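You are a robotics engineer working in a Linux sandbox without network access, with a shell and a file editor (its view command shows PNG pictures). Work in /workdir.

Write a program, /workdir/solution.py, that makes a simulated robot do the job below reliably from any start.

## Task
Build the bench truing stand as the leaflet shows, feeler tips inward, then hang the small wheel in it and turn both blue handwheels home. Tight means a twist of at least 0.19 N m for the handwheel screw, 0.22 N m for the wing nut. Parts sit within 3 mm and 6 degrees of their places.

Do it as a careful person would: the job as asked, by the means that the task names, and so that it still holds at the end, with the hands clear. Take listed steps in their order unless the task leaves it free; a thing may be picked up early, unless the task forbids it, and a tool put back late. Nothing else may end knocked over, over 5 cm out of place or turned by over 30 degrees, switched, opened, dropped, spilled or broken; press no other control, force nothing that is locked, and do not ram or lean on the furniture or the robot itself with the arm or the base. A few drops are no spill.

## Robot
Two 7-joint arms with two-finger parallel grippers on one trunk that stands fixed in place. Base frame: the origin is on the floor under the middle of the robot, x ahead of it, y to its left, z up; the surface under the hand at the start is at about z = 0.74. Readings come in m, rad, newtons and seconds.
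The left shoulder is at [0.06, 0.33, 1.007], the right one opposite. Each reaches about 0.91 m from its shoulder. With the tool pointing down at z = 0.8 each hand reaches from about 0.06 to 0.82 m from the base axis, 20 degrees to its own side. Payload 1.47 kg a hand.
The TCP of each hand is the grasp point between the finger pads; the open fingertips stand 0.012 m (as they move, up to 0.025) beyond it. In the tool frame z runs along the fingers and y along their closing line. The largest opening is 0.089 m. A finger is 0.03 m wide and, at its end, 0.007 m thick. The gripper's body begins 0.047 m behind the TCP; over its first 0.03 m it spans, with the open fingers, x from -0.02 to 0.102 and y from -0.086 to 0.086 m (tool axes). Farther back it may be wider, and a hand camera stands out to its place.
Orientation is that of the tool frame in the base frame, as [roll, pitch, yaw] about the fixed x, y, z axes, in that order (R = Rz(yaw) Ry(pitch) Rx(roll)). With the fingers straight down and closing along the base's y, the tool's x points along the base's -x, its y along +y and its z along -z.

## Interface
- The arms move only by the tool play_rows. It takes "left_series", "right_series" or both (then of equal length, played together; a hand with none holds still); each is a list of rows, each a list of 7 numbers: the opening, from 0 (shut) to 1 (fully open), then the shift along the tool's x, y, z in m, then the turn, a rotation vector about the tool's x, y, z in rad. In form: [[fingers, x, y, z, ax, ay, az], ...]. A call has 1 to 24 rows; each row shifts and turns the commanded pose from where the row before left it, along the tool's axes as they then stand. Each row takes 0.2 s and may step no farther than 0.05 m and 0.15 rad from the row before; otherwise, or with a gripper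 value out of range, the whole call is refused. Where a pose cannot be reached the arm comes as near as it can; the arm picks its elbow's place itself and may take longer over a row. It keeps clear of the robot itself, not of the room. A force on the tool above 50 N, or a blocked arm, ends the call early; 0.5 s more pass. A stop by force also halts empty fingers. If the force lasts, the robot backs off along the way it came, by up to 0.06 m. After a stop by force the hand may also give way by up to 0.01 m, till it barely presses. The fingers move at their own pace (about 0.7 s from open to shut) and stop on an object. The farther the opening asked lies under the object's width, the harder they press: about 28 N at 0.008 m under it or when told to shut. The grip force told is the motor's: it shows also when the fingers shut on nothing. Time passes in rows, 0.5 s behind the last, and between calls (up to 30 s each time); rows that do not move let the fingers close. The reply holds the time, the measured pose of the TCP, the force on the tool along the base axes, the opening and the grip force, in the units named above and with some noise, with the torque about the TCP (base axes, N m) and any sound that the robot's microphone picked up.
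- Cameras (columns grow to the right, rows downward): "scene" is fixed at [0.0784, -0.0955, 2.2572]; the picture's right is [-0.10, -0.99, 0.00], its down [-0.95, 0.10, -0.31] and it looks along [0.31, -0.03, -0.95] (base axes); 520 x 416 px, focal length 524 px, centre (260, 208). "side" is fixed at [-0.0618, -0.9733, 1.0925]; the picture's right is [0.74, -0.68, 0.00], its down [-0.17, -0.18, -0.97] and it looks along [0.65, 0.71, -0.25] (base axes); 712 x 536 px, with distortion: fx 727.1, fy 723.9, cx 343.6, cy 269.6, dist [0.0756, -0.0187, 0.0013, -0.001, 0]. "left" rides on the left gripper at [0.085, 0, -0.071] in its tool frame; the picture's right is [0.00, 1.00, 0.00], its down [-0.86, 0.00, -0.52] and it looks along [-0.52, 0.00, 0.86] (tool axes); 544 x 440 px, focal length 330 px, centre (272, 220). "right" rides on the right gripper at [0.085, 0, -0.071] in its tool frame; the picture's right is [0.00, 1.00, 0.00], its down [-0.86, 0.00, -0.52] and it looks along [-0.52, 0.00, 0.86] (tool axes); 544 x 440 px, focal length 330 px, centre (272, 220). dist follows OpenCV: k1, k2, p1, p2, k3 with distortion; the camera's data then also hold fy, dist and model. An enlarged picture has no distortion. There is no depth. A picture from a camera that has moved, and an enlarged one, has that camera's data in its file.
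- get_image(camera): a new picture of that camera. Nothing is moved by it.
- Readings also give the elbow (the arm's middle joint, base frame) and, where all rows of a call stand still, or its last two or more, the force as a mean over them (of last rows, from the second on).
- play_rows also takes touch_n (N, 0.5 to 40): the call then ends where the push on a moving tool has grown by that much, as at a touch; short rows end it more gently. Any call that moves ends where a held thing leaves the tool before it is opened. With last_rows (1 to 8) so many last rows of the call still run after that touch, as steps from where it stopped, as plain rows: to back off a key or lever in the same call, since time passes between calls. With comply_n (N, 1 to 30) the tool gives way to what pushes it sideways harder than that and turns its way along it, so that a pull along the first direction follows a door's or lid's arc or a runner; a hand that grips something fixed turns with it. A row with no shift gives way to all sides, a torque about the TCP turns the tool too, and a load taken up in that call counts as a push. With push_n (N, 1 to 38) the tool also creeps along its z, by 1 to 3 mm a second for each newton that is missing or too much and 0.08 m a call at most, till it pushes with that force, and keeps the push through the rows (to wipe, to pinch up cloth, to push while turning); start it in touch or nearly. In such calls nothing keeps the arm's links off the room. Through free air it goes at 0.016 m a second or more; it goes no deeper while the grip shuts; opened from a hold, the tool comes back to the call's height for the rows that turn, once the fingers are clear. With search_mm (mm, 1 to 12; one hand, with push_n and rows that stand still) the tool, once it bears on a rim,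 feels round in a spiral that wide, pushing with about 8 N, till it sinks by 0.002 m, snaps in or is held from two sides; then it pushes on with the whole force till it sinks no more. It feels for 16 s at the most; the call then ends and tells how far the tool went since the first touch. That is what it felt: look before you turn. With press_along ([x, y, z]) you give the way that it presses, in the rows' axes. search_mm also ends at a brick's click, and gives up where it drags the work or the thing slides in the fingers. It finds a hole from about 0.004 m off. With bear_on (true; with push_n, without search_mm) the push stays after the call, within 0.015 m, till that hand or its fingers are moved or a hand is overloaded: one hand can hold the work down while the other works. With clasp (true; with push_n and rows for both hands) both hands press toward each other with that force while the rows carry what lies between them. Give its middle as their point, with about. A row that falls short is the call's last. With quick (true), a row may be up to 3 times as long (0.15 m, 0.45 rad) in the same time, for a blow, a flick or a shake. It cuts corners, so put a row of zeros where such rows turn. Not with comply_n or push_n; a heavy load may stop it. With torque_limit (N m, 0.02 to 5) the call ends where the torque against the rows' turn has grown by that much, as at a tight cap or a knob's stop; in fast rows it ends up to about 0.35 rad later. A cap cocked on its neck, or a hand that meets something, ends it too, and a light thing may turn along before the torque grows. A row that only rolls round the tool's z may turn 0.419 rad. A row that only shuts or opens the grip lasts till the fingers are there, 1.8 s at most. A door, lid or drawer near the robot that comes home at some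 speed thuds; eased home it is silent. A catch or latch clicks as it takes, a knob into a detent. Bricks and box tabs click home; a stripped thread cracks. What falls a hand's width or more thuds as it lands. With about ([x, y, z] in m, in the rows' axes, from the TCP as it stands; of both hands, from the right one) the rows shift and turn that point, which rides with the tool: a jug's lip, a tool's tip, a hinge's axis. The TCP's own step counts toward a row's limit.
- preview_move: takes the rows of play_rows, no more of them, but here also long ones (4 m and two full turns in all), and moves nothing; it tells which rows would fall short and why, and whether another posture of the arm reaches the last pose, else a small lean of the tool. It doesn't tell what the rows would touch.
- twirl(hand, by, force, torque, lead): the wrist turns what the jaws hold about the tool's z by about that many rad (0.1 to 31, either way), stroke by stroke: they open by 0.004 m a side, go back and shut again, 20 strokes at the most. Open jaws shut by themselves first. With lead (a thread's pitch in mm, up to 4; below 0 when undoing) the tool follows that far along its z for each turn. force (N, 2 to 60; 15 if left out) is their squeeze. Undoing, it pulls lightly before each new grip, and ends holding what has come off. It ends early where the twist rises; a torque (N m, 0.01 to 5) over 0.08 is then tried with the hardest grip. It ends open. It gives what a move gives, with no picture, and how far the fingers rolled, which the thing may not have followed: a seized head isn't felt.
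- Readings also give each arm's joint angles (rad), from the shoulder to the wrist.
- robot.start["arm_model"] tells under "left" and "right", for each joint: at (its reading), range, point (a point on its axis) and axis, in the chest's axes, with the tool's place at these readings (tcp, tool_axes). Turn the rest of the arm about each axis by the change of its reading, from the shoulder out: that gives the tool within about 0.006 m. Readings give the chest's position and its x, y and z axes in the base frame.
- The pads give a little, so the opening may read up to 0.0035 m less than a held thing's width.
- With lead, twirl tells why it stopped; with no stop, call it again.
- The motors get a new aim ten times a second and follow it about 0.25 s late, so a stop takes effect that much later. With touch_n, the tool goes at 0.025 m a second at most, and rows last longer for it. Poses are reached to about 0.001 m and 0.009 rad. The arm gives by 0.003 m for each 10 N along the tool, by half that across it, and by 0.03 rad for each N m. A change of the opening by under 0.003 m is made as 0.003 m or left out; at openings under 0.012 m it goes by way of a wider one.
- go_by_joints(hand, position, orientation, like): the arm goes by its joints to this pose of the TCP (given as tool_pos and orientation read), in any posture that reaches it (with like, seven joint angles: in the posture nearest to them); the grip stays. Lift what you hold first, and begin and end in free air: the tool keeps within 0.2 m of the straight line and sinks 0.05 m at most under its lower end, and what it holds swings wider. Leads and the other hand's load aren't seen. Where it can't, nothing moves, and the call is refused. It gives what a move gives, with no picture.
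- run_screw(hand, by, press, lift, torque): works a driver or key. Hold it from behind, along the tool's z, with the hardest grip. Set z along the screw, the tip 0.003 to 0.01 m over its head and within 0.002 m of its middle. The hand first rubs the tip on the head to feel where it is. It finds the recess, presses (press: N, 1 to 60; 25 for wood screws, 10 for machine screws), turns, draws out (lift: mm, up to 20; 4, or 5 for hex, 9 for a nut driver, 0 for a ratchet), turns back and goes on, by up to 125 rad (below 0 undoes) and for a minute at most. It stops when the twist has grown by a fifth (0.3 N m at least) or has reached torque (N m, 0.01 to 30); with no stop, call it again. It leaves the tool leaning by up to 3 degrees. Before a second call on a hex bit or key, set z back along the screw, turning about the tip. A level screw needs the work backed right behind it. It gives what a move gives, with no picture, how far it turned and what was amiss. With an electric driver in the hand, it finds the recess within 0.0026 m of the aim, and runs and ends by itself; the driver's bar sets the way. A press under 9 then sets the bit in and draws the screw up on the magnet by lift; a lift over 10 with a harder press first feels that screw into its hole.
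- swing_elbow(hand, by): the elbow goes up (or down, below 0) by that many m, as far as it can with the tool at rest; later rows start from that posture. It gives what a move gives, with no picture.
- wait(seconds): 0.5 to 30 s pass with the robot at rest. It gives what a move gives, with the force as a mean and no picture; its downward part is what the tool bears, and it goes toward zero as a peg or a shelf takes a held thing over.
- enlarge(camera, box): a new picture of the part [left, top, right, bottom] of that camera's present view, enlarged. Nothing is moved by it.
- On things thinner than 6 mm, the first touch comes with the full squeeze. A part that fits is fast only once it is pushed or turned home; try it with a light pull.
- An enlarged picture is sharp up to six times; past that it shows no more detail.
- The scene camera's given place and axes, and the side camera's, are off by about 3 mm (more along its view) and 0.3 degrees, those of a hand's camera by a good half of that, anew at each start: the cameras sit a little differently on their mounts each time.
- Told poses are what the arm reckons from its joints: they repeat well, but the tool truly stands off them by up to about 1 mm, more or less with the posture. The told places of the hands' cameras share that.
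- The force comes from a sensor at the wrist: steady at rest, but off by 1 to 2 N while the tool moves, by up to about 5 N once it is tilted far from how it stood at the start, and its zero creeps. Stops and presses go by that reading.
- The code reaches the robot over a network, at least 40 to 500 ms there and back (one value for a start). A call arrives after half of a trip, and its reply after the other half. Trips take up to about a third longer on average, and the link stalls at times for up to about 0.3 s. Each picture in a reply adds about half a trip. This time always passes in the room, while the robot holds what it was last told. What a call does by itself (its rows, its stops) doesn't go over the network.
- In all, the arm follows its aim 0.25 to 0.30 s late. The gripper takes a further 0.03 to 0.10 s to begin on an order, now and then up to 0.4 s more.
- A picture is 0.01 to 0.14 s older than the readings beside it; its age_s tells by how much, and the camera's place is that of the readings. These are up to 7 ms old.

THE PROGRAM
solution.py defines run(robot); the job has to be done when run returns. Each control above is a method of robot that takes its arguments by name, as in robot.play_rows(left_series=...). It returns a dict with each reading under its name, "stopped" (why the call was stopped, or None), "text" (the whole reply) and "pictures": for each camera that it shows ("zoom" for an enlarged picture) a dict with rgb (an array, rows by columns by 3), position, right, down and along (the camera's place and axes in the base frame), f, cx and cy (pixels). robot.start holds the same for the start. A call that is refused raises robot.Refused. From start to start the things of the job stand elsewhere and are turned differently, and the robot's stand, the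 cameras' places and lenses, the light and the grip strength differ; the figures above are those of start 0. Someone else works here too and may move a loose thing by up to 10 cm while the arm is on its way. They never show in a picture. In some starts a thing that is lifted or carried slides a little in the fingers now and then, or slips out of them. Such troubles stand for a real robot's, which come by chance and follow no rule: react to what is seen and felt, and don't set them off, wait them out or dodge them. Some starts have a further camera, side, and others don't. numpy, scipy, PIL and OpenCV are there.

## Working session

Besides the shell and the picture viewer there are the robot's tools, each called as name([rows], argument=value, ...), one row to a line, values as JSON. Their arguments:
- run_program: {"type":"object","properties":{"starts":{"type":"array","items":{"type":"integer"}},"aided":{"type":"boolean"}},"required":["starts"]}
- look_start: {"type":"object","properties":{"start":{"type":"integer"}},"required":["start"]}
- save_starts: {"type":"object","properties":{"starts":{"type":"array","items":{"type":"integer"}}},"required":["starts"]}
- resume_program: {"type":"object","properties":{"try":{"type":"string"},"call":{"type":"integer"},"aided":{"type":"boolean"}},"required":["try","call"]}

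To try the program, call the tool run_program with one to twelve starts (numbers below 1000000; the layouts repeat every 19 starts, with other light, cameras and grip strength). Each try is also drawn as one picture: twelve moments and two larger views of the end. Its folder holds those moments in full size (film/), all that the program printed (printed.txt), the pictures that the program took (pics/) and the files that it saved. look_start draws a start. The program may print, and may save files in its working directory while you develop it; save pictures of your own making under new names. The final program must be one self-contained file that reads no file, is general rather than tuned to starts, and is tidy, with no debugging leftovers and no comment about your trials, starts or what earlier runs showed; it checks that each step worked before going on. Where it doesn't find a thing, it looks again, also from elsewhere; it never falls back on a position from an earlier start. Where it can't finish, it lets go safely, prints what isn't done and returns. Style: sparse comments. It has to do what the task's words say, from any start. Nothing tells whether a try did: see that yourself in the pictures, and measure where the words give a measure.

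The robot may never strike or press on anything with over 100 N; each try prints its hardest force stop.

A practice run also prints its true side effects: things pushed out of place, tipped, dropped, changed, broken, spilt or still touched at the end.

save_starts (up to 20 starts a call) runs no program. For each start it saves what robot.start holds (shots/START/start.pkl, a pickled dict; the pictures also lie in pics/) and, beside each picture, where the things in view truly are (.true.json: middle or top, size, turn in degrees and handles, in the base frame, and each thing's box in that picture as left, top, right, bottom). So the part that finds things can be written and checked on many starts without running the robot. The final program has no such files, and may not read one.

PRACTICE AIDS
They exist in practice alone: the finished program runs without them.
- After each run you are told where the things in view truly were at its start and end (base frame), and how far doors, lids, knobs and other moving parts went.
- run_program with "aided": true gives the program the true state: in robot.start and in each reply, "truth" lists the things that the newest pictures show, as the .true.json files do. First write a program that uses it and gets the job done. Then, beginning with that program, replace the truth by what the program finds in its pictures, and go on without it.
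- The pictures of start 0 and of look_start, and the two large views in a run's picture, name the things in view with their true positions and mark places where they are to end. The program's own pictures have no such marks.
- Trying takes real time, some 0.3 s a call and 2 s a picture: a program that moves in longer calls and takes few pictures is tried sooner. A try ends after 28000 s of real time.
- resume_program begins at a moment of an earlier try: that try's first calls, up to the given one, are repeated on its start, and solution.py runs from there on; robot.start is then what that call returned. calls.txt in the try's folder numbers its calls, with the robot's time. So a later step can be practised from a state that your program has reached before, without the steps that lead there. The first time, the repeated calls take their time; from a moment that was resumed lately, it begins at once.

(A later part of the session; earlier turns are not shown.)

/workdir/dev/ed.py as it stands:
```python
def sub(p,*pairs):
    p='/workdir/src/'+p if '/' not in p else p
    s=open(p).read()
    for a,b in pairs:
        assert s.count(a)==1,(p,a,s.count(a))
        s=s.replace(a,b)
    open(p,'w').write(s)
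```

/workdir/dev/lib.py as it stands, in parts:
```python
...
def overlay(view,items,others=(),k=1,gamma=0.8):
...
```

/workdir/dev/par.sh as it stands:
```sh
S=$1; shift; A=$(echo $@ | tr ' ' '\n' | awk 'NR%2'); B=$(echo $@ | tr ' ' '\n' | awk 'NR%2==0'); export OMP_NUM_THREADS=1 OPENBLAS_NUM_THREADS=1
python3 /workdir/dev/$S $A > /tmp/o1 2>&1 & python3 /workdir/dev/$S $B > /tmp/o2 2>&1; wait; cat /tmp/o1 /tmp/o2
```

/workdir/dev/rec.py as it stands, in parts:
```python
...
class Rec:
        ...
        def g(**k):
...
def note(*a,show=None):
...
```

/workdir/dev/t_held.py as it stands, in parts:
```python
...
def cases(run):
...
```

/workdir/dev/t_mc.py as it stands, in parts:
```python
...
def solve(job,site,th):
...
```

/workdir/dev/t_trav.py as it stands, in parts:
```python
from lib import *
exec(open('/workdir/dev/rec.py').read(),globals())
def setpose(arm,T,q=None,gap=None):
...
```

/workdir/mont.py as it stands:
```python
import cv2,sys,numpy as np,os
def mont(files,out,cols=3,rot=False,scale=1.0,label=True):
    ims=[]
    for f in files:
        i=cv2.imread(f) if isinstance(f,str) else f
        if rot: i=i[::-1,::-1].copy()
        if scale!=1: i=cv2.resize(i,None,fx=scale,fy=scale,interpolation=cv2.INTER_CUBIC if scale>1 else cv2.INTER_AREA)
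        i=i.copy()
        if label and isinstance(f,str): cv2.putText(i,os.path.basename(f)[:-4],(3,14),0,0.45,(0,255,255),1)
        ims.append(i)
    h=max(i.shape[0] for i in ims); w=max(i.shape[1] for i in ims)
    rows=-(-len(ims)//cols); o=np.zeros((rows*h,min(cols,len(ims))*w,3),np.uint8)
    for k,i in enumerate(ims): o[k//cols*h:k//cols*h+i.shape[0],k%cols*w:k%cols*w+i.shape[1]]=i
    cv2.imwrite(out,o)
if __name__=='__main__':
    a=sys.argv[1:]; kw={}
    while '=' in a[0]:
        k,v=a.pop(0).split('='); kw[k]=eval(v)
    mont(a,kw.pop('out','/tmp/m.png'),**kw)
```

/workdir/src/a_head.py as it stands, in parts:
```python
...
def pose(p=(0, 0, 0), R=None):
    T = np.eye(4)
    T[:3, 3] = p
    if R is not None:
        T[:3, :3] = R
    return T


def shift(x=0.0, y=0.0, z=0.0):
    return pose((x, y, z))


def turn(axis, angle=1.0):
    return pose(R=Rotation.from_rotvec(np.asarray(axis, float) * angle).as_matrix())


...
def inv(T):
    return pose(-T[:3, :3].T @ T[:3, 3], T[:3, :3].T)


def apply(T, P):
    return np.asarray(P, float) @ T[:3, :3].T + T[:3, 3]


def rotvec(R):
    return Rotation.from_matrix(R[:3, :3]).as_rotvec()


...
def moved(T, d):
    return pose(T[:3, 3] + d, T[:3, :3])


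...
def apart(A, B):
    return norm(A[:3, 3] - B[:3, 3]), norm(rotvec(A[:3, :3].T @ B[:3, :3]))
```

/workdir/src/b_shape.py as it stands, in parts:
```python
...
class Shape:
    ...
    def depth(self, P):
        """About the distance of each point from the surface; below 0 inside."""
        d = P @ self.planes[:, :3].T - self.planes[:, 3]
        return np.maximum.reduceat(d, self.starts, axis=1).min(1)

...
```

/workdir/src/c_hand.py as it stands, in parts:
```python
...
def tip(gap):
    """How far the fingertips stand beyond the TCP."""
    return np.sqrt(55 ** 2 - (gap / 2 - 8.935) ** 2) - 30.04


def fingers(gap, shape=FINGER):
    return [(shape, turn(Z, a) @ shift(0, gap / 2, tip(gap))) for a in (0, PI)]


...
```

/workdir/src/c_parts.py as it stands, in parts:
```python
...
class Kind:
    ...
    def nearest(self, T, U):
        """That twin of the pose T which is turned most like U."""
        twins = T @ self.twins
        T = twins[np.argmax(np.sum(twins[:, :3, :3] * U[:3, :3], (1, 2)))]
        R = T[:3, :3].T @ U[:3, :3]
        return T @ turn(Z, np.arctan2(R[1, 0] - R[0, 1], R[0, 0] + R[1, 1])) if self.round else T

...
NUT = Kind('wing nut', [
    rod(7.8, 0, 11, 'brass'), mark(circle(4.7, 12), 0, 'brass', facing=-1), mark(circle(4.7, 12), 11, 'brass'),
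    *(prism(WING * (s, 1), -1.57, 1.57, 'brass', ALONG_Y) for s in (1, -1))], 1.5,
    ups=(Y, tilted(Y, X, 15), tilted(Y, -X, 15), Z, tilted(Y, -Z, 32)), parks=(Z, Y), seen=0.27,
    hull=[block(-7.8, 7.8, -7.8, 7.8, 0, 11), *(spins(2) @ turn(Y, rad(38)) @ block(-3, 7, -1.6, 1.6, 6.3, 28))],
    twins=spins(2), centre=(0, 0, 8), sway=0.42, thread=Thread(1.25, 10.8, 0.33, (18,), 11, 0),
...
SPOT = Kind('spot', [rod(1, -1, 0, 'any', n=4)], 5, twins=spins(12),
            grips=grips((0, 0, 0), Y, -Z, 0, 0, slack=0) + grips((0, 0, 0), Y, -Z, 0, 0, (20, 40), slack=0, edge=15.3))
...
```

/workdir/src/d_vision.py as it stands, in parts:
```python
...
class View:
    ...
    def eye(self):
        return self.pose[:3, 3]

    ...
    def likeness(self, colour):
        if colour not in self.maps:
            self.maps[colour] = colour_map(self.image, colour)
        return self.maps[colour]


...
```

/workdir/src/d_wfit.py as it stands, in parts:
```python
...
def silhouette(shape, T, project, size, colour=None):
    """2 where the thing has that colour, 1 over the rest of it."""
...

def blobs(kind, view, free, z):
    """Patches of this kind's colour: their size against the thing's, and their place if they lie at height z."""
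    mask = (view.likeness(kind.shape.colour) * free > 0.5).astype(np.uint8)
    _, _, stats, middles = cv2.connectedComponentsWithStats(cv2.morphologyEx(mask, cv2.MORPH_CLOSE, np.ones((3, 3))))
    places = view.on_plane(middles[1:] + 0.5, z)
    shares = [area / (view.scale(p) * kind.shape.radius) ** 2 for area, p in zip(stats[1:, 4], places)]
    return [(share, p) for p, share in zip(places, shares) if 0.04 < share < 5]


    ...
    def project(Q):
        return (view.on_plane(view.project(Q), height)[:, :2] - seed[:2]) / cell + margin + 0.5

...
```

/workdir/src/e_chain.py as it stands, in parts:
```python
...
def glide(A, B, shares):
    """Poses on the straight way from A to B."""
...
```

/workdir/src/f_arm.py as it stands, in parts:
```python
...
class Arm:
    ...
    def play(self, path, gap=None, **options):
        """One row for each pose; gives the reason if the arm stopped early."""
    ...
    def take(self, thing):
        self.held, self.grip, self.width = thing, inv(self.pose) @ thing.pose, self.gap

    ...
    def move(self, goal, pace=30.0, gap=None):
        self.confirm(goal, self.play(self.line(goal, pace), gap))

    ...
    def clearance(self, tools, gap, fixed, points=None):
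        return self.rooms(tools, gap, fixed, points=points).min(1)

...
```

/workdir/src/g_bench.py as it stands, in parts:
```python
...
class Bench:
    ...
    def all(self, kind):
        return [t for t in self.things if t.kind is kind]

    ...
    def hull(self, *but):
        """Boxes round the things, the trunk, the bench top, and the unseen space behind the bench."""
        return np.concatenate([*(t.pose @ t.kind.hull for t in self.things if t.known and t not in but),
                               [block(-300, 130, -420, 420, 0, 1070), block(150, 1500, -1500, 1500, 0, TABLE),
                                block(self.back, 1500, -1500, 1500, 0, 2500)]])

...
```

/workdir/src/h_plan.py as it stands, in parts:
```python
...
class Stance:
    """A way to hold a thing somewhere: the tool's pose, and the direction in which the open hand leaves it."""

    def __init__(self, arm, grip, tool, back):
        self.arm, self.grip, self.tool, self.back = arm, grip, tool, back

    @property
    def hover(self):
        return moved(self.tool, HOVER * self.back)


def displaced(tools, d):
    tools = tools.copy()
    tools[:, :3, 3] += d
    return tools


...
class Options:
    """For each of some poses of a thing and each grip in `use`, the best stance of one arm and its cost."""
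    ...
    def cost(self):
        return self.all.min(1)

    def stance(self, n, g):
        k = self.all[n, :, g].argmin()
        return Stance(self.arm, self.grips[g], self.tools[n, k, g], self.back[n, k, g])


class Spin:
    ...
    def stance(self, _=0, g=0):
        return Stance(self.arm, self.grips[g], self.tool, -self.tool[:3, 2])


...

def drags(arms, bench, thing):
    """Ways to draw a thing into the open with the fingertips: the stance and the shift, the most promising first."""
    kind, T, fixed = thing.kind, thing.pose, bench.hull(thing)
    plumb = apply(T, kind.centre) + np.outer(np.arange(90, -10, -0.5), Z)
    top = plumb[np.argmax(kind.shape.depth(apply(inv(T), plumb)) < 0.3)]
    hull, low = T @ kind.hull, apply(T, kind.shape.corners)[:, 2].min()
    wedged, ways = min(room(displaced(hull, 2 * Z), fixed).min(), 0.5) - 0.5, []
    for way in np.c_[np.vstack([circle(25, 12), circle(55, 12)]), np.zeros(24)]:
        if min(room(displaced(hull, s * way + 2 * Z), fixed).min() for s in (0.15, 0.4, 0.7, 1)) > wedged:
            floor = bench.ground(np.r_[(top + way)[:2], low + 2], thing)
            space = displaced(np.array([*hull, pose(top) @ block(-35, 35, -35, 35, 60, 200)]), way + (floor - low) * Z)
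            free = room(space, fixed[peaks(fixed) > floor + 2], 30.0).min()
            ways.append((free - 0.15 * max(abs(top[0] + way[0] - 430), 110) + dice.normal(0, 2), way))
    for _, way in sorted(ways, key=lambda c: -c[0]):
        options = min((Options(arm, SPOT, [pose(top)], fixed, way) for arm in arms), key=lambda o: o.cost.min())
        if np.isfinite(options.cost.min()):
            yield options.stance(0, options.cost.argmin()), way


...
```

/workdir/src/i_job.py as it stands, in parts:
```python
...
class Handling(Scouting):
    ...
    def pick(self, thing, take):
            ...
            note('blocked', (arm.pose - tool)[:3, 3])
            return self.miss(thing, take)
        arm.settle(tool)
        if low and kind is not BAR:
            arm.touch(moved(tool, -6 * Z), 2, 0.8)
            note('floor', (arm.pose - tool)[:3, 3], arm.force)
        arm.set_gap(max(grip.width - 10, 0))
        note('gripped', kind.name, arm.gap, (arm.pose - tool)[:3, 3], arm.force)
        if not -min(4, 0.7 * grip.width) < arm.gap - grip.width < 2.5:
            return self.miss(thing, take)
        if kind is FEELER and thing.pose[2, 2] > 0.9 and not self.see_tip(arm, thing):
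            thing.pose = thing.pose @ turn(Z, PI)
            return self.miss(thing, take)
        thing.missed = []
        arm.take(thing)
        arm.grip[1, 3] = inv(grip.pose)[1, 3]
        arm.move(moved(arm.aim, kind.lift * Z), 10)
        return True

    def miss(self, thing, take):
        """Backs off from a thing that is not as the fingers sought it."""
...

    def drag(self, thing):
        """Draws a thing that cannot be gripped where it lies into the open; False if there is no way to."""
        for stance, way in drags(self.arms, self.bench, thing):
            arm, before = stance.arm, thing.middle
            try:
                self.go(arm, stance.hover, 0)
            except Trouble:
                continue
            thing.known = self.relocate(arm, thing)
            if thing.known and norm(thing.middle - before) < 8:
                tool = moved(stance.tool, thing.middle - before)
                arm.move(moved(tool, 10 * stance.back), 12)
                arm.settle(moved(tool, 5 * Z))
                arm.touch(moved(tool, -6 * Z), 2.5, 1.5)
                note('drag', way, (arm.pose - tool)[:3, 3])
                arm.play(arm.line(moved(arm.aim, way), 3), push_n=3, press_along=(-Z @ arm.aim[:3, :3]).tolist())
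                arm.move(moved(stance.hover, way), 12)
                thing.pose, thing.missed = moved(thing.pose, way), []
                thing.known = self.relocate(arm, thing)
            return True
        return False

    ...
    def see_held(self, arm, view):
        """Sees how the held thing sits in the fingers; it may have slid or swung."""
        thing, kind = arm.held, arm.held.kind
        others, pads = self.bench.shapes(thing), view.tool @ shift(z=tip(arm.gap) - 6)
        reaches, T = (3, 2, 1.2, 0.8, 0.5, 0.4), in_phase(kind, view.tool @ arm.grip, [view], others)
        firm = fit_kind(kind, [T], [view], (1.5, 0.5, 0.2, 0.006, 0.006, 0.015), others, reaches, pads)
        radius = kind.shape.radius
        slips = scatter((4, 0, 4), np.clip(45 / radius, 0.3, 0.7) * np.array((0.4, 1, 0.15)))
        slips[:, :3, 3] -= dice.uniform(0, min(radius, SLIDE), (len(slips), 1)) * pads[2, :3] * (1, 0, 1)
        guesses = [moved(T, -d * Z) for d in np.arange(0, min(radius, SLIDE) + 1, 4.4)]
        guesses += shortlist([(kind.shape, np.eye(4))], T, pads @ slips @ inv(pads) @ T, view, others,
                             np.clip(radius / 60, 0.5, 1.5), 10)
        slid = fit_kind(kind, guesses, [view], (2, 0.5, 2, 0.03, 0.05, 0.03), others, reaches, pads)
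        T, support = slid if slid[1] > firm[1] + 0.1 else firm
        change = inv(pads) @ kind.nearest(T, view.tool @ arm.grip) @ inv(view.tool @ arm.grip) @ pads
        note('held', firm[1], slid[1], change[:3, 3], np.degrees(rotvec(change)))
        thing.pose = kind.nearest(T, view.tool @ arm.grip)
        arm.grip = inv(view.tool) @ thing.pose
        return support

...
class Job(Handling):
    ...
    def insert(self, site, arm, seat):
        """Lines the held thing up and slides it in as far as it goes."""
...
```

```bash
cd /workdir; sed -i "s|p='/workdir/src/'+p if '/' not in p else p|p='/workdir/src/'+p.replace('.py','')+'.py' if '/' not in p else p|" dev/ed.py; python3 /tmp/e.py; cat > /tmp/e.py <<'E'
import sys; sys.path.insert(0,'/workdir/dev')
from ed import sub
sub('h_plan',
('''def drags(arms, bench, thing):
    """Ways to draw a thing into the open with the fingertips: the stance and the shift, the most promising first."""
    kind, T, fixed = thing.kind, thing.pose, bench.hull(thing)
    plumb = apply(T, kind.centre) + np.outer(np.arange(90, -10, -0.5), Z)
    top = plumb[np.argmax(kind.shape.depth(apply(inv(T), plumb)) < 0.3)]
''','''def ways_out(bench, thing):
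    """Shifts that take a thing into the open and toward the robot, the most promising first."""
    kind, T, fixed, top = thing.kind, thing.pose, bench.hull(thing), thing.top
'''),
('''    for _, way in sorted(ways, key=lambda c: -c[0]):
        options = min((Options(arm, SPOT, [pose(top)], fixed, way) for arm in arms), key=lambda o: o.cost.min())
        if np.isfinite(options.cost.min()):
            yield options.stance(0, options.cost.argmin()), way
''','''    return [way for _, way in sorted(ways, key=lambda c: -c[0])]


def drags(arms, bench, thing):
    """Ways to draw a thing out with the fingertips: the stance and the shift."""
    for way in ways_out(bench, thing):
        options = min((Options(arm, SPOT, [pose(thing.top)], bench.hull(thing), way) for arm in arms), key=lambda o: o.cost.min())
        if np.isfinite(options.cost.min()):
            yield options.stance(0, options.cost.argmin()), way
'''))
sub('g_bench',('''    @property
    def at_home(self):''','''    @property
    def top(self):
        plumb = apply(self.pose, self.kind.centre) + np.outer(np.arange(90, -10, -0.5), Z)
        return plumb[np.argmax(self.kind.shape.depth(apply(inv(self.pose), plumb)) < 0.3)]

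    @property
    def at_home(self):'''))
sub('i_job',
("""        if not -min(4, 0.7 * grip.width) < arm.gap - grip.width < 2.5:
            return self.miss(thing, take)
""","""        if not -min(4, 0.7 * grip.width) < arm.gap - grip.width < 2.5:
            if kind is NUT and grounded and grip.width - 4 > arm.gap > 12:
                self.tow(thing, take)
            return self.miss(thing, take)
"""),
("        arm.play([moved(arm.aim, 0.6 * grounded * Z)], max(grip.width - 10, 0))","        arm.play([moved(arm.aim, 0.6 * grounded * Z)], max(grip.width - (16 if kind is NUT else 10), 0))"),
('''    def drag(self, thing):''','''    def tow(self, thing, take):
        """Slides a thing that is badly caught to where more grips reach it."""
        arm, gap = take.arm, take.grip.width + take.grip.slack
        for way in ways_out(self.bench, thing)[:6] if arm.gap > arm.opening + 1 else ():
            path = np.array([*glide(arm.aim, moved(arm.aim, way), np.linspace(0, 1, 6)), moved(take.hover, way)])
            if (arm.clearance(displaced(path, 5 * Z), gap, self.bench.hull(thing)).min() > 0
                    and np.isfinite(arm.chain.solve(path)[1]).all()):
                note('tow', way)
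                arm.move(moved(arm.aim, way + Z), 5)
                thing.pose, take.tool = moved(thing.pose, way), moved(take.tool, way)
                return

    def drag(self, thing):'''))
E
python3 /tmp/e.py; cat dev/t_held.py | head -40; cat dev/t_trav.py
```

```text
from lib import *
import re,os
exec(open('/workdir/dev/rec.py').read(),globals())
OLD={'upright':grips((-82.7, 0, 145), X, -Z, 40.6, 17, (0, -15, 15, -30, 30, -45, 45, -60, 60))+ grips((-71, 0, 85), Y, -Z, 25.8, 10, (-110, -90, -70, -55, 55, 70, 90, 110), cost=1, mounts=False),
 'feeler':[g for g in grips((0, 0, 60), Y, -Z, 10, 10, (0, -15, 15, -30, 30, -45, 45)) if angle((g.pose @ MOUNT)[:3, 3] - 60 * Z, Z) > 0.4],
 'wheel':grips((102, 0, 0), Z, -X, 25.4, 13, (0, -20, 20, -40, 40)),'handwheel':grips((0, 0, 0), Y, Z, 54, 8, (0, -25, 25, -35, 35, -50, 50, -70, 70, -90, 90))}
OLD['upright']=[g for g in OLD['upright'] if room(g.pose @ hand_hull(g.width + g.slack), UPRIGHT.hull).min() > 0]
def cases(run):
    d=glob.glob('/workdir/runs/'+run)[0]; S={s['n']:s for s in load_shots(run)}; sts=sorted((int(f.split('_')[-1][:-4]),f) for f in glob.glob(d+'/state_*pkl'))
    for l in open(d+'/log.txt'):
        m=re.search(r'\] plan (.*?) (left|right) (\d+)',l)
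        if m: k,side,g=KINDS[m.group(1)],m.group(2),int(m.group(3))
        m=re.search(r'\[(\d+) .*\] held ([\d.]+) ([\d.]+) (.*)',l)
        if m:
            n=int(m.group(1)); job=job_of([f for c,f in sts if c<=n][-1][14:]); arm=job.arms[side=='right']; s=S[n]
            arm.readings.update(s['rd']); view=arm.view(s['pic']); G=(OLD.get(k.name,k.grips) if run<'035' else k.grips)[g]
            th=job.bench.loose(k)[0]; [setattr(t,'known',False) for t in job.bench.loose(k)]; arm.held=th; arm.grip=inv(G.pose)
            yield n,job,arm,view,m
if __name__=='__main__':
  for a in sys.argv[1:]:
    run,*ks=a.split(':'); ims=[]
    for n,job,arm,view,m in cases(run):
        k=arm.held.kind
        if ks and not any(k.name.startswith(x) for x in ks): continue
        t0=time.time(); out=[]; import lib; lib.note=lambda *a,**kw:out.append(a); sup=job.see_held(arm,view); o=out[-1]
        if (max(o[1],o[2])<0.4 and k is not NUT) or o[2]>o[1]+0.1 or abs(sup-max(float(m.group(2)),float(m.group(3))))>0.12:
            print(run[-2:],n,k.name[:4],'old',m.group(2),m.group(3),'new %.2f %.2f'%o[1:3],o[3].round(1),o[4].round(),'%.1fs'%(time.time()-t0),flush=True)
            cv2.imwrite('/tmp/hd_%s_%04d.png'%(run[-2:],n),overlay(view,[(k.shape,arm.held.pose)]))
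from lib import *
exec(open('/workdir/dev/rec.py').read(),globals())
def setpose(arm,T,q=None,gap=None):
    if q is None: q=arm.chain.solve(T[None])[0][0]
    s=arm.side; arm.readings.update({s+'_tool_pos':(T[:3,3]-arm.bias)/1000,s+'_orientation':Rotation.from_matrix(T[:3,:3]).as_euler('xyz'),s+'_joint angles':q}); arm.aim=T
    if gap is not None: arm.readings[s+'_finger_gap']=gap/1000; arm.opening=gap
ST=[]
def rig(job):
    for arm in job.arms:
        def hop(T,q,arm=arm):
            Q=np.linspace(arm.joints,q,40); tools,_,pts=arm.chain.forward(Q); load=arm.grip@arm.held.kind.hull if arm.held else ()
            ST[-1]['free'].append(arm.rooms(tools,arm.gap,job.obstacles(arm),load,pts).min(1)); ST[-1]['t']+=1+1.1*np.abs(q-arm.joints).max(); ST[-1]['hops']+=1; setpose(arm,T,q)
        def travel(goal,fixed,gap=None,arm=arm,f=arm.travel):
            ST.append(dict(free=[],t=0,hops=0)); t0=time.time()
            try: f(goal,fixed,gap)
            finally: ST[-1]['cpu']=time.time()-t0
        arm.hop=hop; arm.travel=travel; arm.set_gap=lambda g,arm=arm:setpose(arm,arm.aim,arm.joints,g)
def dry(job):
    B=job.bench; out=[]; rig(job)
    def go(arm,T,gap=None,tag=''):
        try: job.go(arm,T,gap)
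        except Trouble as e: out.append('FAIL(%s %s)'%(tag,e)); setpose(arm,T,gap=gap)
    for k,site in enumerate(job.sites):
        if site.done: continue
        goal=B.base.pose@site.seat; kind=site.kind; o=kind.name[:2]+':'; st=None
        if not B.loose(kind): out.append('none'); continue
        for _ in range(4):
            try: th,E,take,put,place=job.choose(site)
            except Trouble as e: o+='NOPLAN'; th=B.loose(kind)[0]; [setattr(t,'known',True) for t in B.things]; break
            arm=take.arm; g=kind.grips.index(take.grip); o+=arm.side[0].upper()+str(g); G=take.grip
            go(arm,take.hover,G.width+G.slack,'take%d'%k); setpose(arm,take.tool,gap=G.width); arm.take(th); setpose(arm,moved(take.tool,kind.lift*Z))
            if put is None: st=E[job.arms.index(arm)].stance(0,g); break
            go(arm,moved(put.tool,kind.lift*Z),None,'put%d'%k); arm.held=None; th.pose=place; setpose(arm,put.hover,gap=G.width+G.slack)
        if st:
            go(arm,moved(st.tool,(site.entry+9+22*site.axis[2])*B.base.pose[:3,:3]@site.axis),None,'hi%d'%k); go(arm,moved(st.tool,(site.entry+9)*B.base.pose[:3,:3]@site.axis),None,'mount%d'%k); arm.held=None; setpose(arm,st.hover,gap=G.width+G.slack)
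        th.seat=site.seat@(shift(0,0,-11) if kind is NUT else shift(0,0,-5) if kind is WASHER else np.eye(4)); th.pose=B.base.pose@th.seat
        if kind is SCREW:
            sp=min((Spin(a,kind,goal,B.hull(th)) for a in job.arms),key=lambda s:s.least); o+='s%.0f'%sp.least
            go(sp.arm,sp.stance().hover,68,'spin%d'%k); setpose(sp.arm,sp.stance().hover@turn(Z,dice.random()*sp.stroke))
        out.append(o)
    for arm in job.arms:
        try: job.park(arm)
        except Trouble: out.append('FAIL(park)')
    return out
def jobs(args):
    for rn in args:
        if rn.startswith('00'):
            job=job_of('028_start38/state_0_*'); job.bench.things=[Thing(KINDS[n],T) for n,T in pickle.load(open('/workdir/dev/stock/%s.pkl'%rn,'rb'))]; job.bench.find_back([view_of(s) for s in load_shots(rn)[:7]])
        elif '/' in rn: job=job_of(rn+'*')
        else:
            job=job_of(rn+'/state_0_*')
            if rn.startswith('025'): th,back=pickle.load(open('/workdir/dev/stock2/%s.pkl'%rn,'rb')); job.bench.things=[Thing(KINDS[n],T) for n,T in th]; job.bench.back=back
        yield rn,job
if __name__=='__main__':
  for rn,job in jobs(sys.argv[1:]):
    ST.clear(); out=dry(job); S=[s for s in ST if s['free']]
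    inner=[np.concatenate(s['free']) for s in S]; dips=sorted((f.min()-min(f[0],f[-1],20),f.min()) for f in inner)[:2]
    print(rn[9:],' '.join(out),'| n %d hops %d t %.0f cpu %.0f max %.1f'%(len(S),sum(s['hops'] for s in S),sum(s['t'] for s in S),sum(s['cpu'] for s in S),max(s['cpu'] for s in S)),np.array(dips).round().tolist(),flush=True)
```

```bash
cd /workdir; cat > /tmp/e.py <<'E'
import sys; sys.path.insert(0,'/workdir/dev')
from ed import sub
sub('d_wfit',('''def blobs(kind, view, free, z):''','''def gain(shape, T, U, view):
    """How much more of its colour the picture shows, beside the fingers, for a thing at U than for one at T."""
    free = 1 - np.bitwise_or(*(silhouette(s, view.tool @ at, view.project, view.size) for s, at in fingers(view.gap)))
    before, after = ((silhouette(shape, V, view.project, view.size, shape.colour) == 2) * np.float32(free) for V in (T, U))
    return np.sum((after - before) * (view.likeness(shape.colour) - 0.4)) / (max(before.sum(), after.sum()) + 1)


def blobs(kind, view, free, z):'''))
sub('i_job',("""        T, support = slid if slid[1] > firm[1] + 0.1 else firm
""","""        plain = kind.shape.colour not in VIVID or gain(kind.shape, firm[0], slid[0], view) > 0.02
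        T, support = slid if slid[1] > firm[1] + 0.1 and plain else firm
"""),
("np.degrees(rotvec(change)))\n","np.degrees(rotvec(change)), gain(kind.shape, firm[0], slid[0], view))\n"))
E
python3 /tmp/e.py; cat > dev/t_held2.py <<'E'
from t_held import *
import lib
for a in sys.argv[1:]:
    for n,job,arm,view,m in cases(a):
        k=arm.held.kind
        if k.shape.colour not in VIVID+('steel',): continue
        was=float(m.group(3))>float(m.group(2))+0.1
        if not was and not (k is NUT and arm.gap<6 and n%3==0): continue
        g0=arm.grip.copy(); res=[]
        for P in [np.eye(4)]+([] if was else [shift(z=-4),shift(z=-2)@turn(Y,0.3)]):
            arm.grip=shift(z=tip(4)-3)@P@shift(z=3-tip(4))@g0; out=[]; lib.note=lambda *a,**kw:out.append(a); job.see_held(arm,view); o=out[-1]
            d=k.nearest(arm.grip,g0); res.append('%.2f %.2f g%.2f off %.1f %.0f'%(o[1],o[2],o[5],*(np.array(apart(d@pose(k.centre),g0@pose(k.centre)))*(1,57))))
        print(a[-2:],n,k.name[:4],'WAS '+m.group(2)+' '+m.group(3)+' '+re.sub(' +',' ',m.group(4)) if was else '',' | '.join(res),flush=True)
E
cd dev; time bash par.sh t_held2.py $(cd ../runs; ls -d 037_start*) 2>&1 | cut -c1-190
```

```text
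46 411 wing  0.30 0.26 g0.00 off 0.5 0 | 0.27 0.25 g0.00 off 4.6 0 | 0.19 0.18 g-0.01 off 3.6 17
48 116 wash WAS 0.46 0.60 [0.01 0.4 0.4 ] [ 1.52 -0.94 -0.56] 0.46 0.46 g-0.00 off 0.3 0
48 216 wing  0.26 0.25 g-0.01 off 0.2 0 | 0.20 0.20 g0.00 off 4.8 0 | 0.08 0.18 g-0.02 off 3.4 17
48 312 wing  0.29 0.25 g-0.01 off 0.2 0 | 0.25 0.26 g-0.00 off 5.0 0 | 0.07 0.26 g-0.01 off 3.9 17
50 252 wing  0.33 0.27 g-0.00 off 0.2 0 | 0.22 0.24 g-0.00 off 4.8 0 | 0.10 0.16 g-0.01 off 3.7 17
50 489 wing  0.29 0.29 g-0.00 off 0.3 0 | 0.27 0.30 g0.00 off 4.7 0 | 0.08 0.18 g-0.01 off 3.6 17
52 459 wing WAS 0.27 0.41 [-0.41 0.22 1.78] [0.63 4.96 0.55] 0.26 0.21 g-0.01 off 0.4 0
52 600 hand WAS 0.51 0.76 [0.02 0.04 0.03] [-0.19 0.62 -0.23] 0.51 0.78 g0.01 off 1.0 1
54 252 wing  0.25 0.22 g-0.00 off 1.4 0 | 0.18 0.24 g-0.00 off 4.3 0 | 0.18 0.18 g-0.00 off 3.1 17
56 216 wing  0.24 0.28 g-0.00 off 1.0 0 | 0.24 0.28 g-0.01 off 4.4 0 | 0.04 0.19 g-0.01 off 3.0 17
56 350 wing WAS 0.20 0.41 [ 0.99 -0.35 2.06] [ 2.01 3.43 -0.37] 0.08 0.40 g0.08 off 3.5 4
56 474 wing WAS 0.14 0.38 [ 1.27 -0.01 8.23] [-0.06 5.6 -0.05] 0.08 0.37 g0.02 off 7.2 5
56 476 wing WAS 0.15 0.40 [ 0.98 -0.08 -0.36] [ 1. 1.72 -0.54] 0.16 0.31 g0.14 off 21.6 1
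56 488 wing WAS 0.03 0.24 [-0.75 0.1 -0.32] [ 0.26 -0.94 0.44] 0.18 0.33 g-0.11 off 2.5 0
56 490 wing WAS 0.16 0.33 [-0.36 0.09 12.91] [0.06 5.77 0.88] 0.12 0.35 g0.13 off 12.2 4
56 492 wing WAS 0.13 0.36 [ 2.2 0.04 11.91] [0.98 3.28 0.12] 0.18 0.28 g-0.00 off 2.5 0
56 494 wing WAS 0.11 0.31 [ 2.32 0.01 12.54] [ 0.76 2.23 -0.74] 0.02 0.17 g-0.05 off 0.9 0
56 496 wing WAS 0.07 0.52 [ 4.21 0.05 13.87] [ -2.09 0.45 -15.99] 0.21 0.24 g0.01 off 2.5 0
56 498 wing WAS 0.03 0.21 [ 3.08 -0.19 15.74] [ -5.89 -60.82 2.56] 0.01 0.20 g0.09 off 11.9 81
56 567 wing  0.08 0.22 g0.01 off 0.5 0 | 0.25 0.27 g-0.01 off 4.0 0 | 0.11 0.20 g0.01 off 2.5 17
56 569 wing WAS 0.11 0.38 [ 1.08 -0.06 8.5 ] [-0.53 5.21 -0.91] 0.06 0.39 g0.01 off 0.8 0
56 571 wing WAS 0.07 0.39 [ 0.51 -0.02 17.07] [ 1.18 -4.77 -0.95] 0.09 0.27 g0.14 off 17.2 3
56 573 wing WAS 0.20 0.32 [ 0.52 -0.03 13.41] [ 0.46 -1.16 -0.19] 0.21 0.23 g-0.03 off 2.9 0
56 575 wing WAS 0.13 0.26 [ 0.08 -0.42 14.11] [ 0.15 -0.66 0.19] 0.09 0.16 g-0.16 off 1.0 0
56 577 wing WAS 0.02 0.14 [-1.4 0.34 19.99] [ 5.16 -46.88 -4.44] 0.03 0.06 g-0.01 off 1.1 0
56 649 wing WAS 0.19 0.36 [ 1.01 -0.15 8.28] [ 0.15 5.6 -0.27] 0.19 0.34 g0.11 off 7.9 7
56 651 wing  0.16 0.29 g0.17 off 21.9 1 | 0.15 0.28 g0.10 off 8.1 41 | 0.13 0.38 g0.17 off 21.0 13
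56 661 wing WAS 0.06 0.30 [-0.11 0.09 -2.09] [-0.1 58.22 0.28] 0.23 0.17 g-0.00 off 1.3 0
56 666 wing  0.25 0.17 g-0.01 off 1.2 0 | 0.19 0.20 g-0.00 off 4.3 0 | 0.26 0.23 g-0.01 off 3.0 17
47 142 wash WAS 0.28 0.43 [-0.41 0.13 -2.73] [ 0.86 -2.8 0.15] 0.25 0.40 g0.02 off 3.0 1
47 195 wash WAS 0.14 0.62 [-2.71 0.09 -2.6 ] [-0.74 0.24 -0. ] 0.14 0.52 g0.04 off 5.9 3
47 249 wing  0.33 0.39 g0.01 off 1.5 0 | 0.18 0.40 g0.18 off 3.4 1 | 0.01 0.17 g0.00 off 4.4 17
47 372 wing  0.29 0.24 g-0.02 off 0.5 0 | 0.26 0.24 g-0.02 off 4.6 0 | 0.18 0.41 g0.01 off 3.7 17
51 252 wing  0.25 0.21 g-0.00 off 0.1 0 | 0.15 0.20 g-0.01 off 4.8 0 | 0.07 0.08 g-0.01 off 3.4 17
51 351 wing  0.23 0.26 g-0.02 off 1.0 0 | 0.22 0.26 g-0.01 off 4.3 0 | 0.18 0.21 g-0.01 off 3.0 17
51 643 hand WAS 0.67 0.79 [ 0.05 0.01 -1.55] [0.11 0.66 0.14] 0.65 0.78 g-0.00 off 0.8 0
53 343 wing WAS 0.28 0.44 [-0.35 0.27 1.54] [0.36 5.33 0.49] 0.28 0.22 g-0.01 off 0.1 0
53 366 wing  0.27 0.21 g-0.01 off 0.3 0 | 0.26 0.24 g0.00 off 4.7 0 | 0.18 0.32 g0.03 off 6.2 6
53 677 hand WAS 0.45 0.66 [-0.15 -0.05 -0.35] [-0.29 0.33 -0.8 ] 0.65 0.64 g-0.00 off 0.3 0
55 243 wing  0.28 0.32 g0.00 off 0.4 0 | 0.19 0.28 g0.00 off 4.8 0 | 0.08 0.20 g-0.02 off 3.2 17
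55 330 wing  0.23 0.16 g-0.01 off 0.9 0 | 0.20 0.16 g0.00 off 4.5 0 | 0.11 0.11 g0.00 off 3.4 17
55 631 hand WAS 0.50 0.63 [-0.17 0.09 -0.58] [0. 0.01 0.1 ] 0.61 0.61 g-0.00 off 0.4 0
57 207 wing  0.23 0.21 g-0.04 off 0.9 1 | 0.20 0.21 g-0.02 off 4.6 1 | 0.06 0.15 g-0.03 off 3.3 17
57 209 wing WAS 0.24 0.37 [ 0.11 -0.12 2.41] [ 0.05 -60.79 1.41] 0.23 0.46 g-0.02 off 0.9 1
57 234 wing  0.24 0.33 g-0.05 off 1.2 0 | 0.18 0.21 g-0.02 off 4.4 1 | 0.06 0.17 g-0.02 off 3.1 17
57 327 wing  0.27 0.20 g-0.04 off 0.9 1 | 0.26 0.22 g-0.02 off 4.5 1 | 0.19 0.30 g-0.01 off 3.4 17
57 412 wing WAS 0.21 0.39 [-0.59 -0.95 -1.62] [-1.21 20.94 0.4 ] 0.17 0.35 g-0.11 off 1.2 0
57 414 wing  0.35 0.32 g-0.03 off 1.2 1 | 0.34 0.29 g-0.02 off 4.4 1 | 0.18 0.21 g-0.01 off 3.6 17
57 423 wing  0.22 0.38 g-0.07 off 1.2 0 | 0.24 0.25 g-0.02 off 4.4 1 | 0.15 0.20 g-0.01 off 3.6 17
57 438 wing  0.24 0.40 g-0.03 off 1.3 0 | 0.26 0.22 g-0.02 off 4.3 1 | 0.15 0.31 g-0.24 off 3.5 17
57 453 wing  0.17 0.45 g-0.00 off 1.3 0 | 0.20 0.38 g-0.07 off 4.4 0 | 0.06 0.15 g-0.02 off 3.0 17
57 696 hand WAS 0.38 0.65 [ 0.47 -0.93 -1.72] [-0. -0.09 -0.53] 0.38 0.64 g-0.00 off 0.9 1
real	0m33.126s
user	0m54.079s
sys	0m2.505s
```

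```bash
cd /workdir; ./lg 037:57 400 475 150; ./mm 3 0.8 037_start57/ov_0412* 037_start57/ov_0414* 037_start57/ov_0423* 037_start57/ov_0438* 037_start57/ov_0453* 037_start52/ov_0459*
```

```text
402 relocate wing nut 0.54 (0.6 2.4 -0) 0.67; 
409 gripped wing nut 4.00 (0.1 -0.2 -0.7) (-1.1 -0.3 0.3); 
412 held 0.21 0.39 (-0.6 -0.9 -1.6) (-1.2 20.9 0.4); stand 0.72 (-1.3 -0.3 1.3) 0.04; aim (-2.9 6.2 -1.9); 
414 held 0.41 0.42 (-0.1 -0 -0) (-0 0.1 -0.1); stand 0.64 (0.1 -0 0.2) -0.06; aim (0.1 0.1 -1.2); 
419 started (0 0.4 3.9) (-1.8 0.1 3.4) 0.00; 
423 held 0.42 0.43 (-0.1 0 -0) (0 0.1 0.1); stand 0.65 (-0.4 0.5 0.8) 0.05; aim (-0.5 0.5 0.6); 
425 held 0.41 0.42 (0 0 -0) (-0 0.1 -0.1); stand 0.67 (0.4 -0.5 0.2) 0.09; aim (0.4 -0.5 -0.6); 
433 started (0.9 -9.9 -6.2) (-1.2 0 1.5) -0.01; 
438 held 0.42 0.42 (-0.1 -0 -0) (-0 0 -0); stand 0.67 (0 0.4 0.6) -0.07; aim (0 0.5 0.3); 
440 held 0.42 0.52 (-2.3 -0.2 5.4) (-0.7 -17.8 -0.1); stand 0.63 (-0.1 -0.1 0.5) -0.09; aim (1.8 -2.5 6.3); 
442 held 0.47 0.48 (-0.1 -0.1 -0) (0 0.1 -0); stand 0.72 (-0 0.1 1.3) 0.10; aim (-0.1 0.3 0.8); 
448 started (0.2 1.2 -4.2) (-1.1 1.3 4.1) 0.00; 
453 held 0.47 0.49 (0 -0 -0) (0 0.1 0); stand 0.72 (0.2 -0.1 1) -0.00; aim (0.2 -0.1 -0.3); 
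455 held 0.47 0.49 (-0 -0 -0) (0 0.1 -0.1); stand 0.72 (-0.4 -0.1 1.3) -0.01; aim (-0.4 -0 0.3); 
461 started (1.8 -5 -8.2) (1.5 -8.3 4.3) 0.03; 
['ov_0412_aim.png', 'ov_0414_aim.png', 'ov_0423_aim.png', 'ov_0438_aim.png', 'ov_0453_aim.png', 'ov_0459_aim.png']
```

View /tmp/m.png

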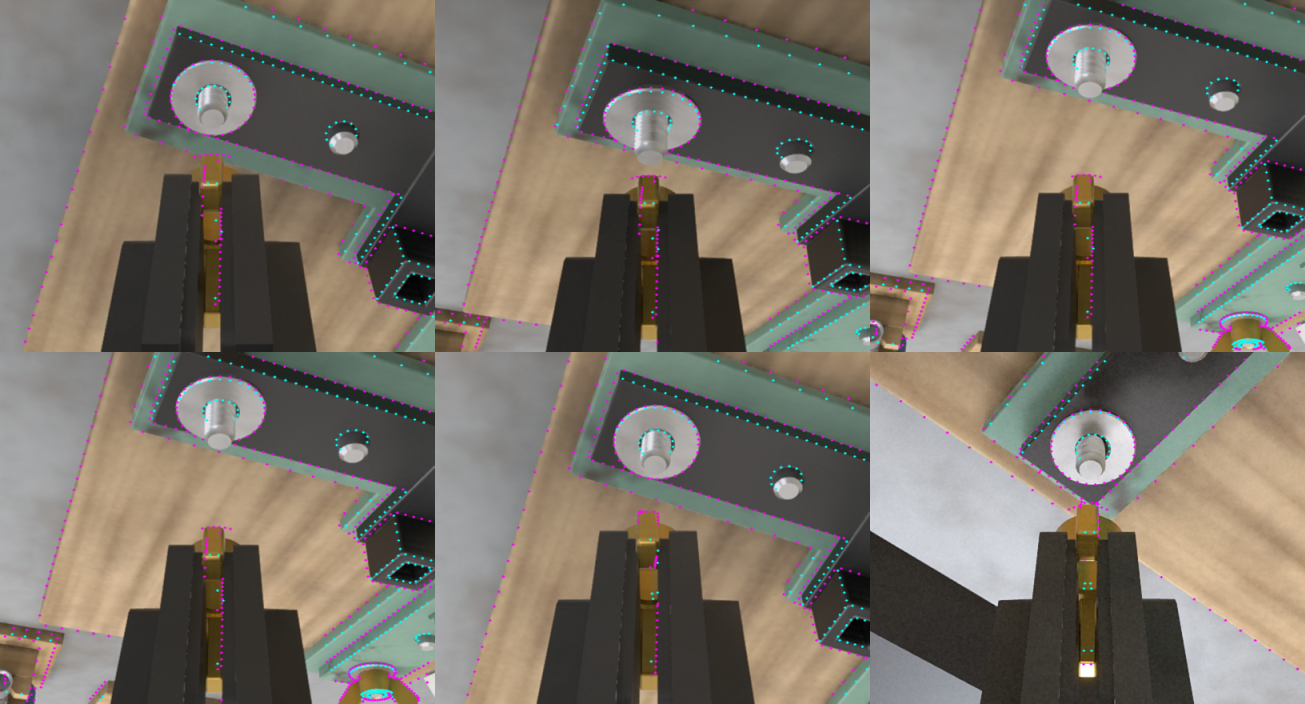

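```bash
cd /workdir/dev; cat > t_held3.py <<'E'
from t_held import *
import lib
ims=[]
for a in sys.argv[1:]:
    last=-9
    for n,job,arm,view,m in cases(a):
        k=arm.held.kind
        if not (k is NUT and arm.gap<6) or (a[-2:]=='56' and n>300): continue
        if n<last+30: continue
        last=n
        T0=view.tool@arm.grip; pads=view.tool@shift(z=tip(arm.gap)-6)
        free=1-np.bitwise_or(*(silhouette(s,view.tool@at,view.project,view.size) for s,at in fingers(view.gap)))
        W=np.float32(free*(view.likeness('brass')-0.4))
        def score(T): return float(np.sum(W[silhouette(k.shape,T,view.project,view.size)>0]))
        def P(x,z,t): return pads@shift(x,0,z)@turn(Y,t)@inv(pads)@T0
        area=np.sum(free*silhouette(k.shape,T0,view.project,view.size)); s0=score(T0)/area
        G=[(score(P(x,z,t))/area,x,z,t) for x in np.arange(-3,3.1,1) for z in np.arange(-3,7,1.5) for t in np.arange(-.3,.31,.1)]; b=max(G)
        print(a[-2:],n,'s0 %.2f best %.2f x %.0f z %.1f t %.1f'%(s0,*b),'by z',np.array([max(g[0] for g in G if g[2]==z) for z in np.arange(-3,7,1.5)]),'by t',np.array([max(g[0] for g in G if abs(g[3]-t)<.01) for t in np.arange(-.3,.31,.1)]),flush=True)
        c=view.project(apply(T0,(0,0,10))).astype(int); o=overlay(view,[(k.shape,T0)]); L=np.dstack([128+200*W]*3).clip(0,255).astype(np.uint8)
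        cv2.imwrite('/tmp/h3_%s_%04d.png'%(a[-2:],n),np.hstack([o[140:,c[0]-50:c[0]+50],L[140:,c[0]-50:c[0]+50]]))
E
rm -f /tmp/h3_*; bash par.sh t_held3.py $(cd ../runs; ls -d 037_start*) 2>&1 | cut -c1-190; python3 -c "
import sys,glob,cv2; sys.path.insert(0,'/workdir')
from mont import mont
mont([cv2.imread(f) for f in sorted(glob.glob('/tmp/h3_*'))[::2][:14]],'/tmp/m.png',cols=7,scale=1)"
```

```text
46 254 s0 0.36 best 0.40 x -2 z 0.0 t 0.0 by z [0.39 0.4  0.4  0.4  0.39 0.38 0.37] by t [0.36 0.38 0.39 0.4  0.39 0.38 0.37]
46 411 s0 0.38 best 0.40 x -3 z 3.0 t 0.0 by z [0.39 0.39 0.4  0.4  0.4  0.4  0.38] by t [0.37 0.38 0.4  0.4  0.39 0.38 0.38]
46 503 s0 0.39 best 0.41 x -3 z 3.0 t 0.0 by z [0.4  0.4  0.41 0.41 0.41 0.4  0.4 ] by t [0.38 0.39 0.4  0.41 0.4  0.39 0.4 ]
48 216 s0 0.43 best 0.44 x -2 z 1.5 t 0.0 by z [0.43 0.43 0.44 0.44 0.44 0.43 0.42] by t [0.4  0.42 0.43 0.44 0.42 0.42 0.41]
48 312 s0 0.43 best 0.44 x -2 z 3.0 t 0.0 by z [0.43 0.43 0.43 0.44 0.44 0.44 0.43] by t [0.41 0.42 0.44 0.44 0.43 0.42 0.41]
48 407 s0 0.44 best 0.45 x -3 z 3.0 t 0.0 by z [0.43 0.44 0.44 0.45 0.45 0.44 0.44] by t [0.41 0.43 0.44 0.45 0.43 0.42 0.42]
50 250 s0 0.46 best 0.47 x -3 z 3.0 t 0.0 by z [0.45 0.45 0.46 0.46 0.47 0.45 0.44] by t [0.42 0.44 0.45 0.47 0.45 0.44 0.43]
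50 487 s0 0.40 best 0.41 x -3 z 3.0 t 0.0 by z [0.39 0.4  0.4  0.41 0.41 0.4  0.39] by t [0.38 0.39 0.4  0.41 0.39 0.38 0.39]
52 251 s0 0.39 best 0.42 x -1 z 0.0 t 0.0 by z [0.41 0.41 0.42 0.42 0.41 0.4  0.39] by t [0.38 0.4  0.41 0.42 0.41 0.4  0.4 ]
52 365 s0 0.40 best 0.42 x -3 z 3.0 t 0.0 by z [0.41 0.41 0.42 0.42 0.42 0.41 0.4 ] by t [0.39 0.4  0.41 0.42 0.41 0.4  0.4 ]
52 459 s0 0.41 best 0.43 x -3 z 3.0 t 0.0 by z [0.42 0.42 0.43 0.43 0.43 0.42 0.42] by t [0.39 0.41 0.42 0.43 0.42 0.41 0.41]
54 252 s0 0.34 best 0.39 x -3 z 1.5 t 0.0 by z [0.38 0.38 0.39 0.39 0.38 0.37 0.36] by t [0.36 0.37 0.38 0.39 0.38 0.37 0.36]
56 214 s0 0.36 best 0.39 x -3 z 1.5 t 0.0 by z [0.38 0.38 0.38 0.39 0.38 0.37 0.36] by t [0.35 0.37 0.38 0.39 0.38 0.37 0.36]
47 249 s0 0.34 best 0.38 x -2 z 4.5 t 0.0 by z [0.35 0.36 0.36 0.37 0.37 0.38 0.37] by t [0.33 0.35 0.37 0.38 0.36 0.35 0.35]
47 372 s0 0.30 best 0.31 x -3 z 3.0 t 0.0 by z [0.3  0.3  0.31 0.31 0.31 0.31 0.29] by t [0.28 0.29 0.31 0.31 0.3  0.29 0.29]
47 467 s0 0.32 best 0.34 x -1 z 0.0 t 0.0 by z [0.32 0.33 0.34 0.34 0.33 0.32 0.31] by t [0.3  0.31 0.32 0.34 0.32 0.32 0.32]
51 250 s0 0.44 best 0.45 x -3 z 3.0 t 0.0 by z [0.44 0.44 0.44 0.45 0.45 0.44 0.43] by t [0.41 0.43 0.44 0.45 0.43 0.43 0.43]
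51 351 s0 0.35 best 0.39 x -3 z 1.5 t 0.0 by z [0.37 0.38 0.38 0.39 0.38 0.37 0.37] by t [0.36 0.37 0.38 0.39 0.38 0.37 0.37]
51 497 s0 0.42 best 0.43 x -3 z 3.0 t 0.0 by z [0.41 0.42 0.42 0.43 0.43 0.42 0.42] by t [0.4  0.41 0.42 0.43 0.41 0.4  0.4 ]
53 221 s0 0.40 best 0.43 x -3 z 1.5 t 0.0 by z [0.42 0.42 0.43 0.43 0.42 0.42 0.4 ] by t [0.39 0.41 0.42 0.43 0.42 0.42 0.41]
53 341 s0 0.40 best 0.41 x -3 z 3.0 t 0.0 by z [0.39 0.4  0.4  0.41 0.41 0.41 0.4 ] by t [0.38 0.39 0.4  0.41 0.4  0.39 0.39]
53 461 s0 0.41 best 0.44 x -3 z 3.0 t 0.0 by z [0.42 0.42 0.43 0.43 0.44 0.43 0.41] by t [0.39 0.41 0.43 0.44 0.42 0.41 0.41]
55 241 s0 0.44 best 0.46 x -2 z 1.5 t 0.0 by z [0.45 0.46 0.46 0.46 0.46 0.45 0.43] by t [0.42 0.44 0.45 0.46 0.45 0.44 0.43]
55 330 s0 0.40 best 0.43 x -2 z 1.5 t 0.0 by z [0.41 0.42 0.42 0.43 0.42 0.42 0.4 ] by t [0.39 0.4  0.42 0.43 0.4  0.4  0.4 ]
55 419 s0 0.41 best 0.44 x -3 z 1.5 t 0.0 by z [0.43 0.44 0.44 0.44 0.43 0.42 0.41] by t [0.41 0.42 0.43 0.44 0.43 0.43 0.42]
57 207 s0 0.19 best 0.21 x -1 z 0.0 t 0.0 by z [0.21 0.21 0.21 0.21 0.21 0.2  0.19] by t [0.17 0.19 0.2  0.21 0.2  0.2  0.19]
57 327 s0 0.19 best 0.21 x -3 z 3.0 t 0.0 by z [0.2  0.2  0.2  0.2  0.21 0.2  0.19] by t [0.17 0.19 0.2  0.21 0.2  0.2  0.2 ]
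57 412 s0 0.18 best 0.21 x -2 z 0.0 t 0.0 by z [0.2  0.21 0.21 0.21 0.2  0.19 0.18] by t [0.18 0.19 0.2  0.21 0.2  0.2  0.2 ]
57 442 s0 0.19 best 0.22 x -2 z 0.0 t 0.0 by z [0.22 0.22 0.22 0.22 0.21 0.2  0.19] by t [0.19 0.2  0.21 0.22 0.21 0.21 0.2 ]
```

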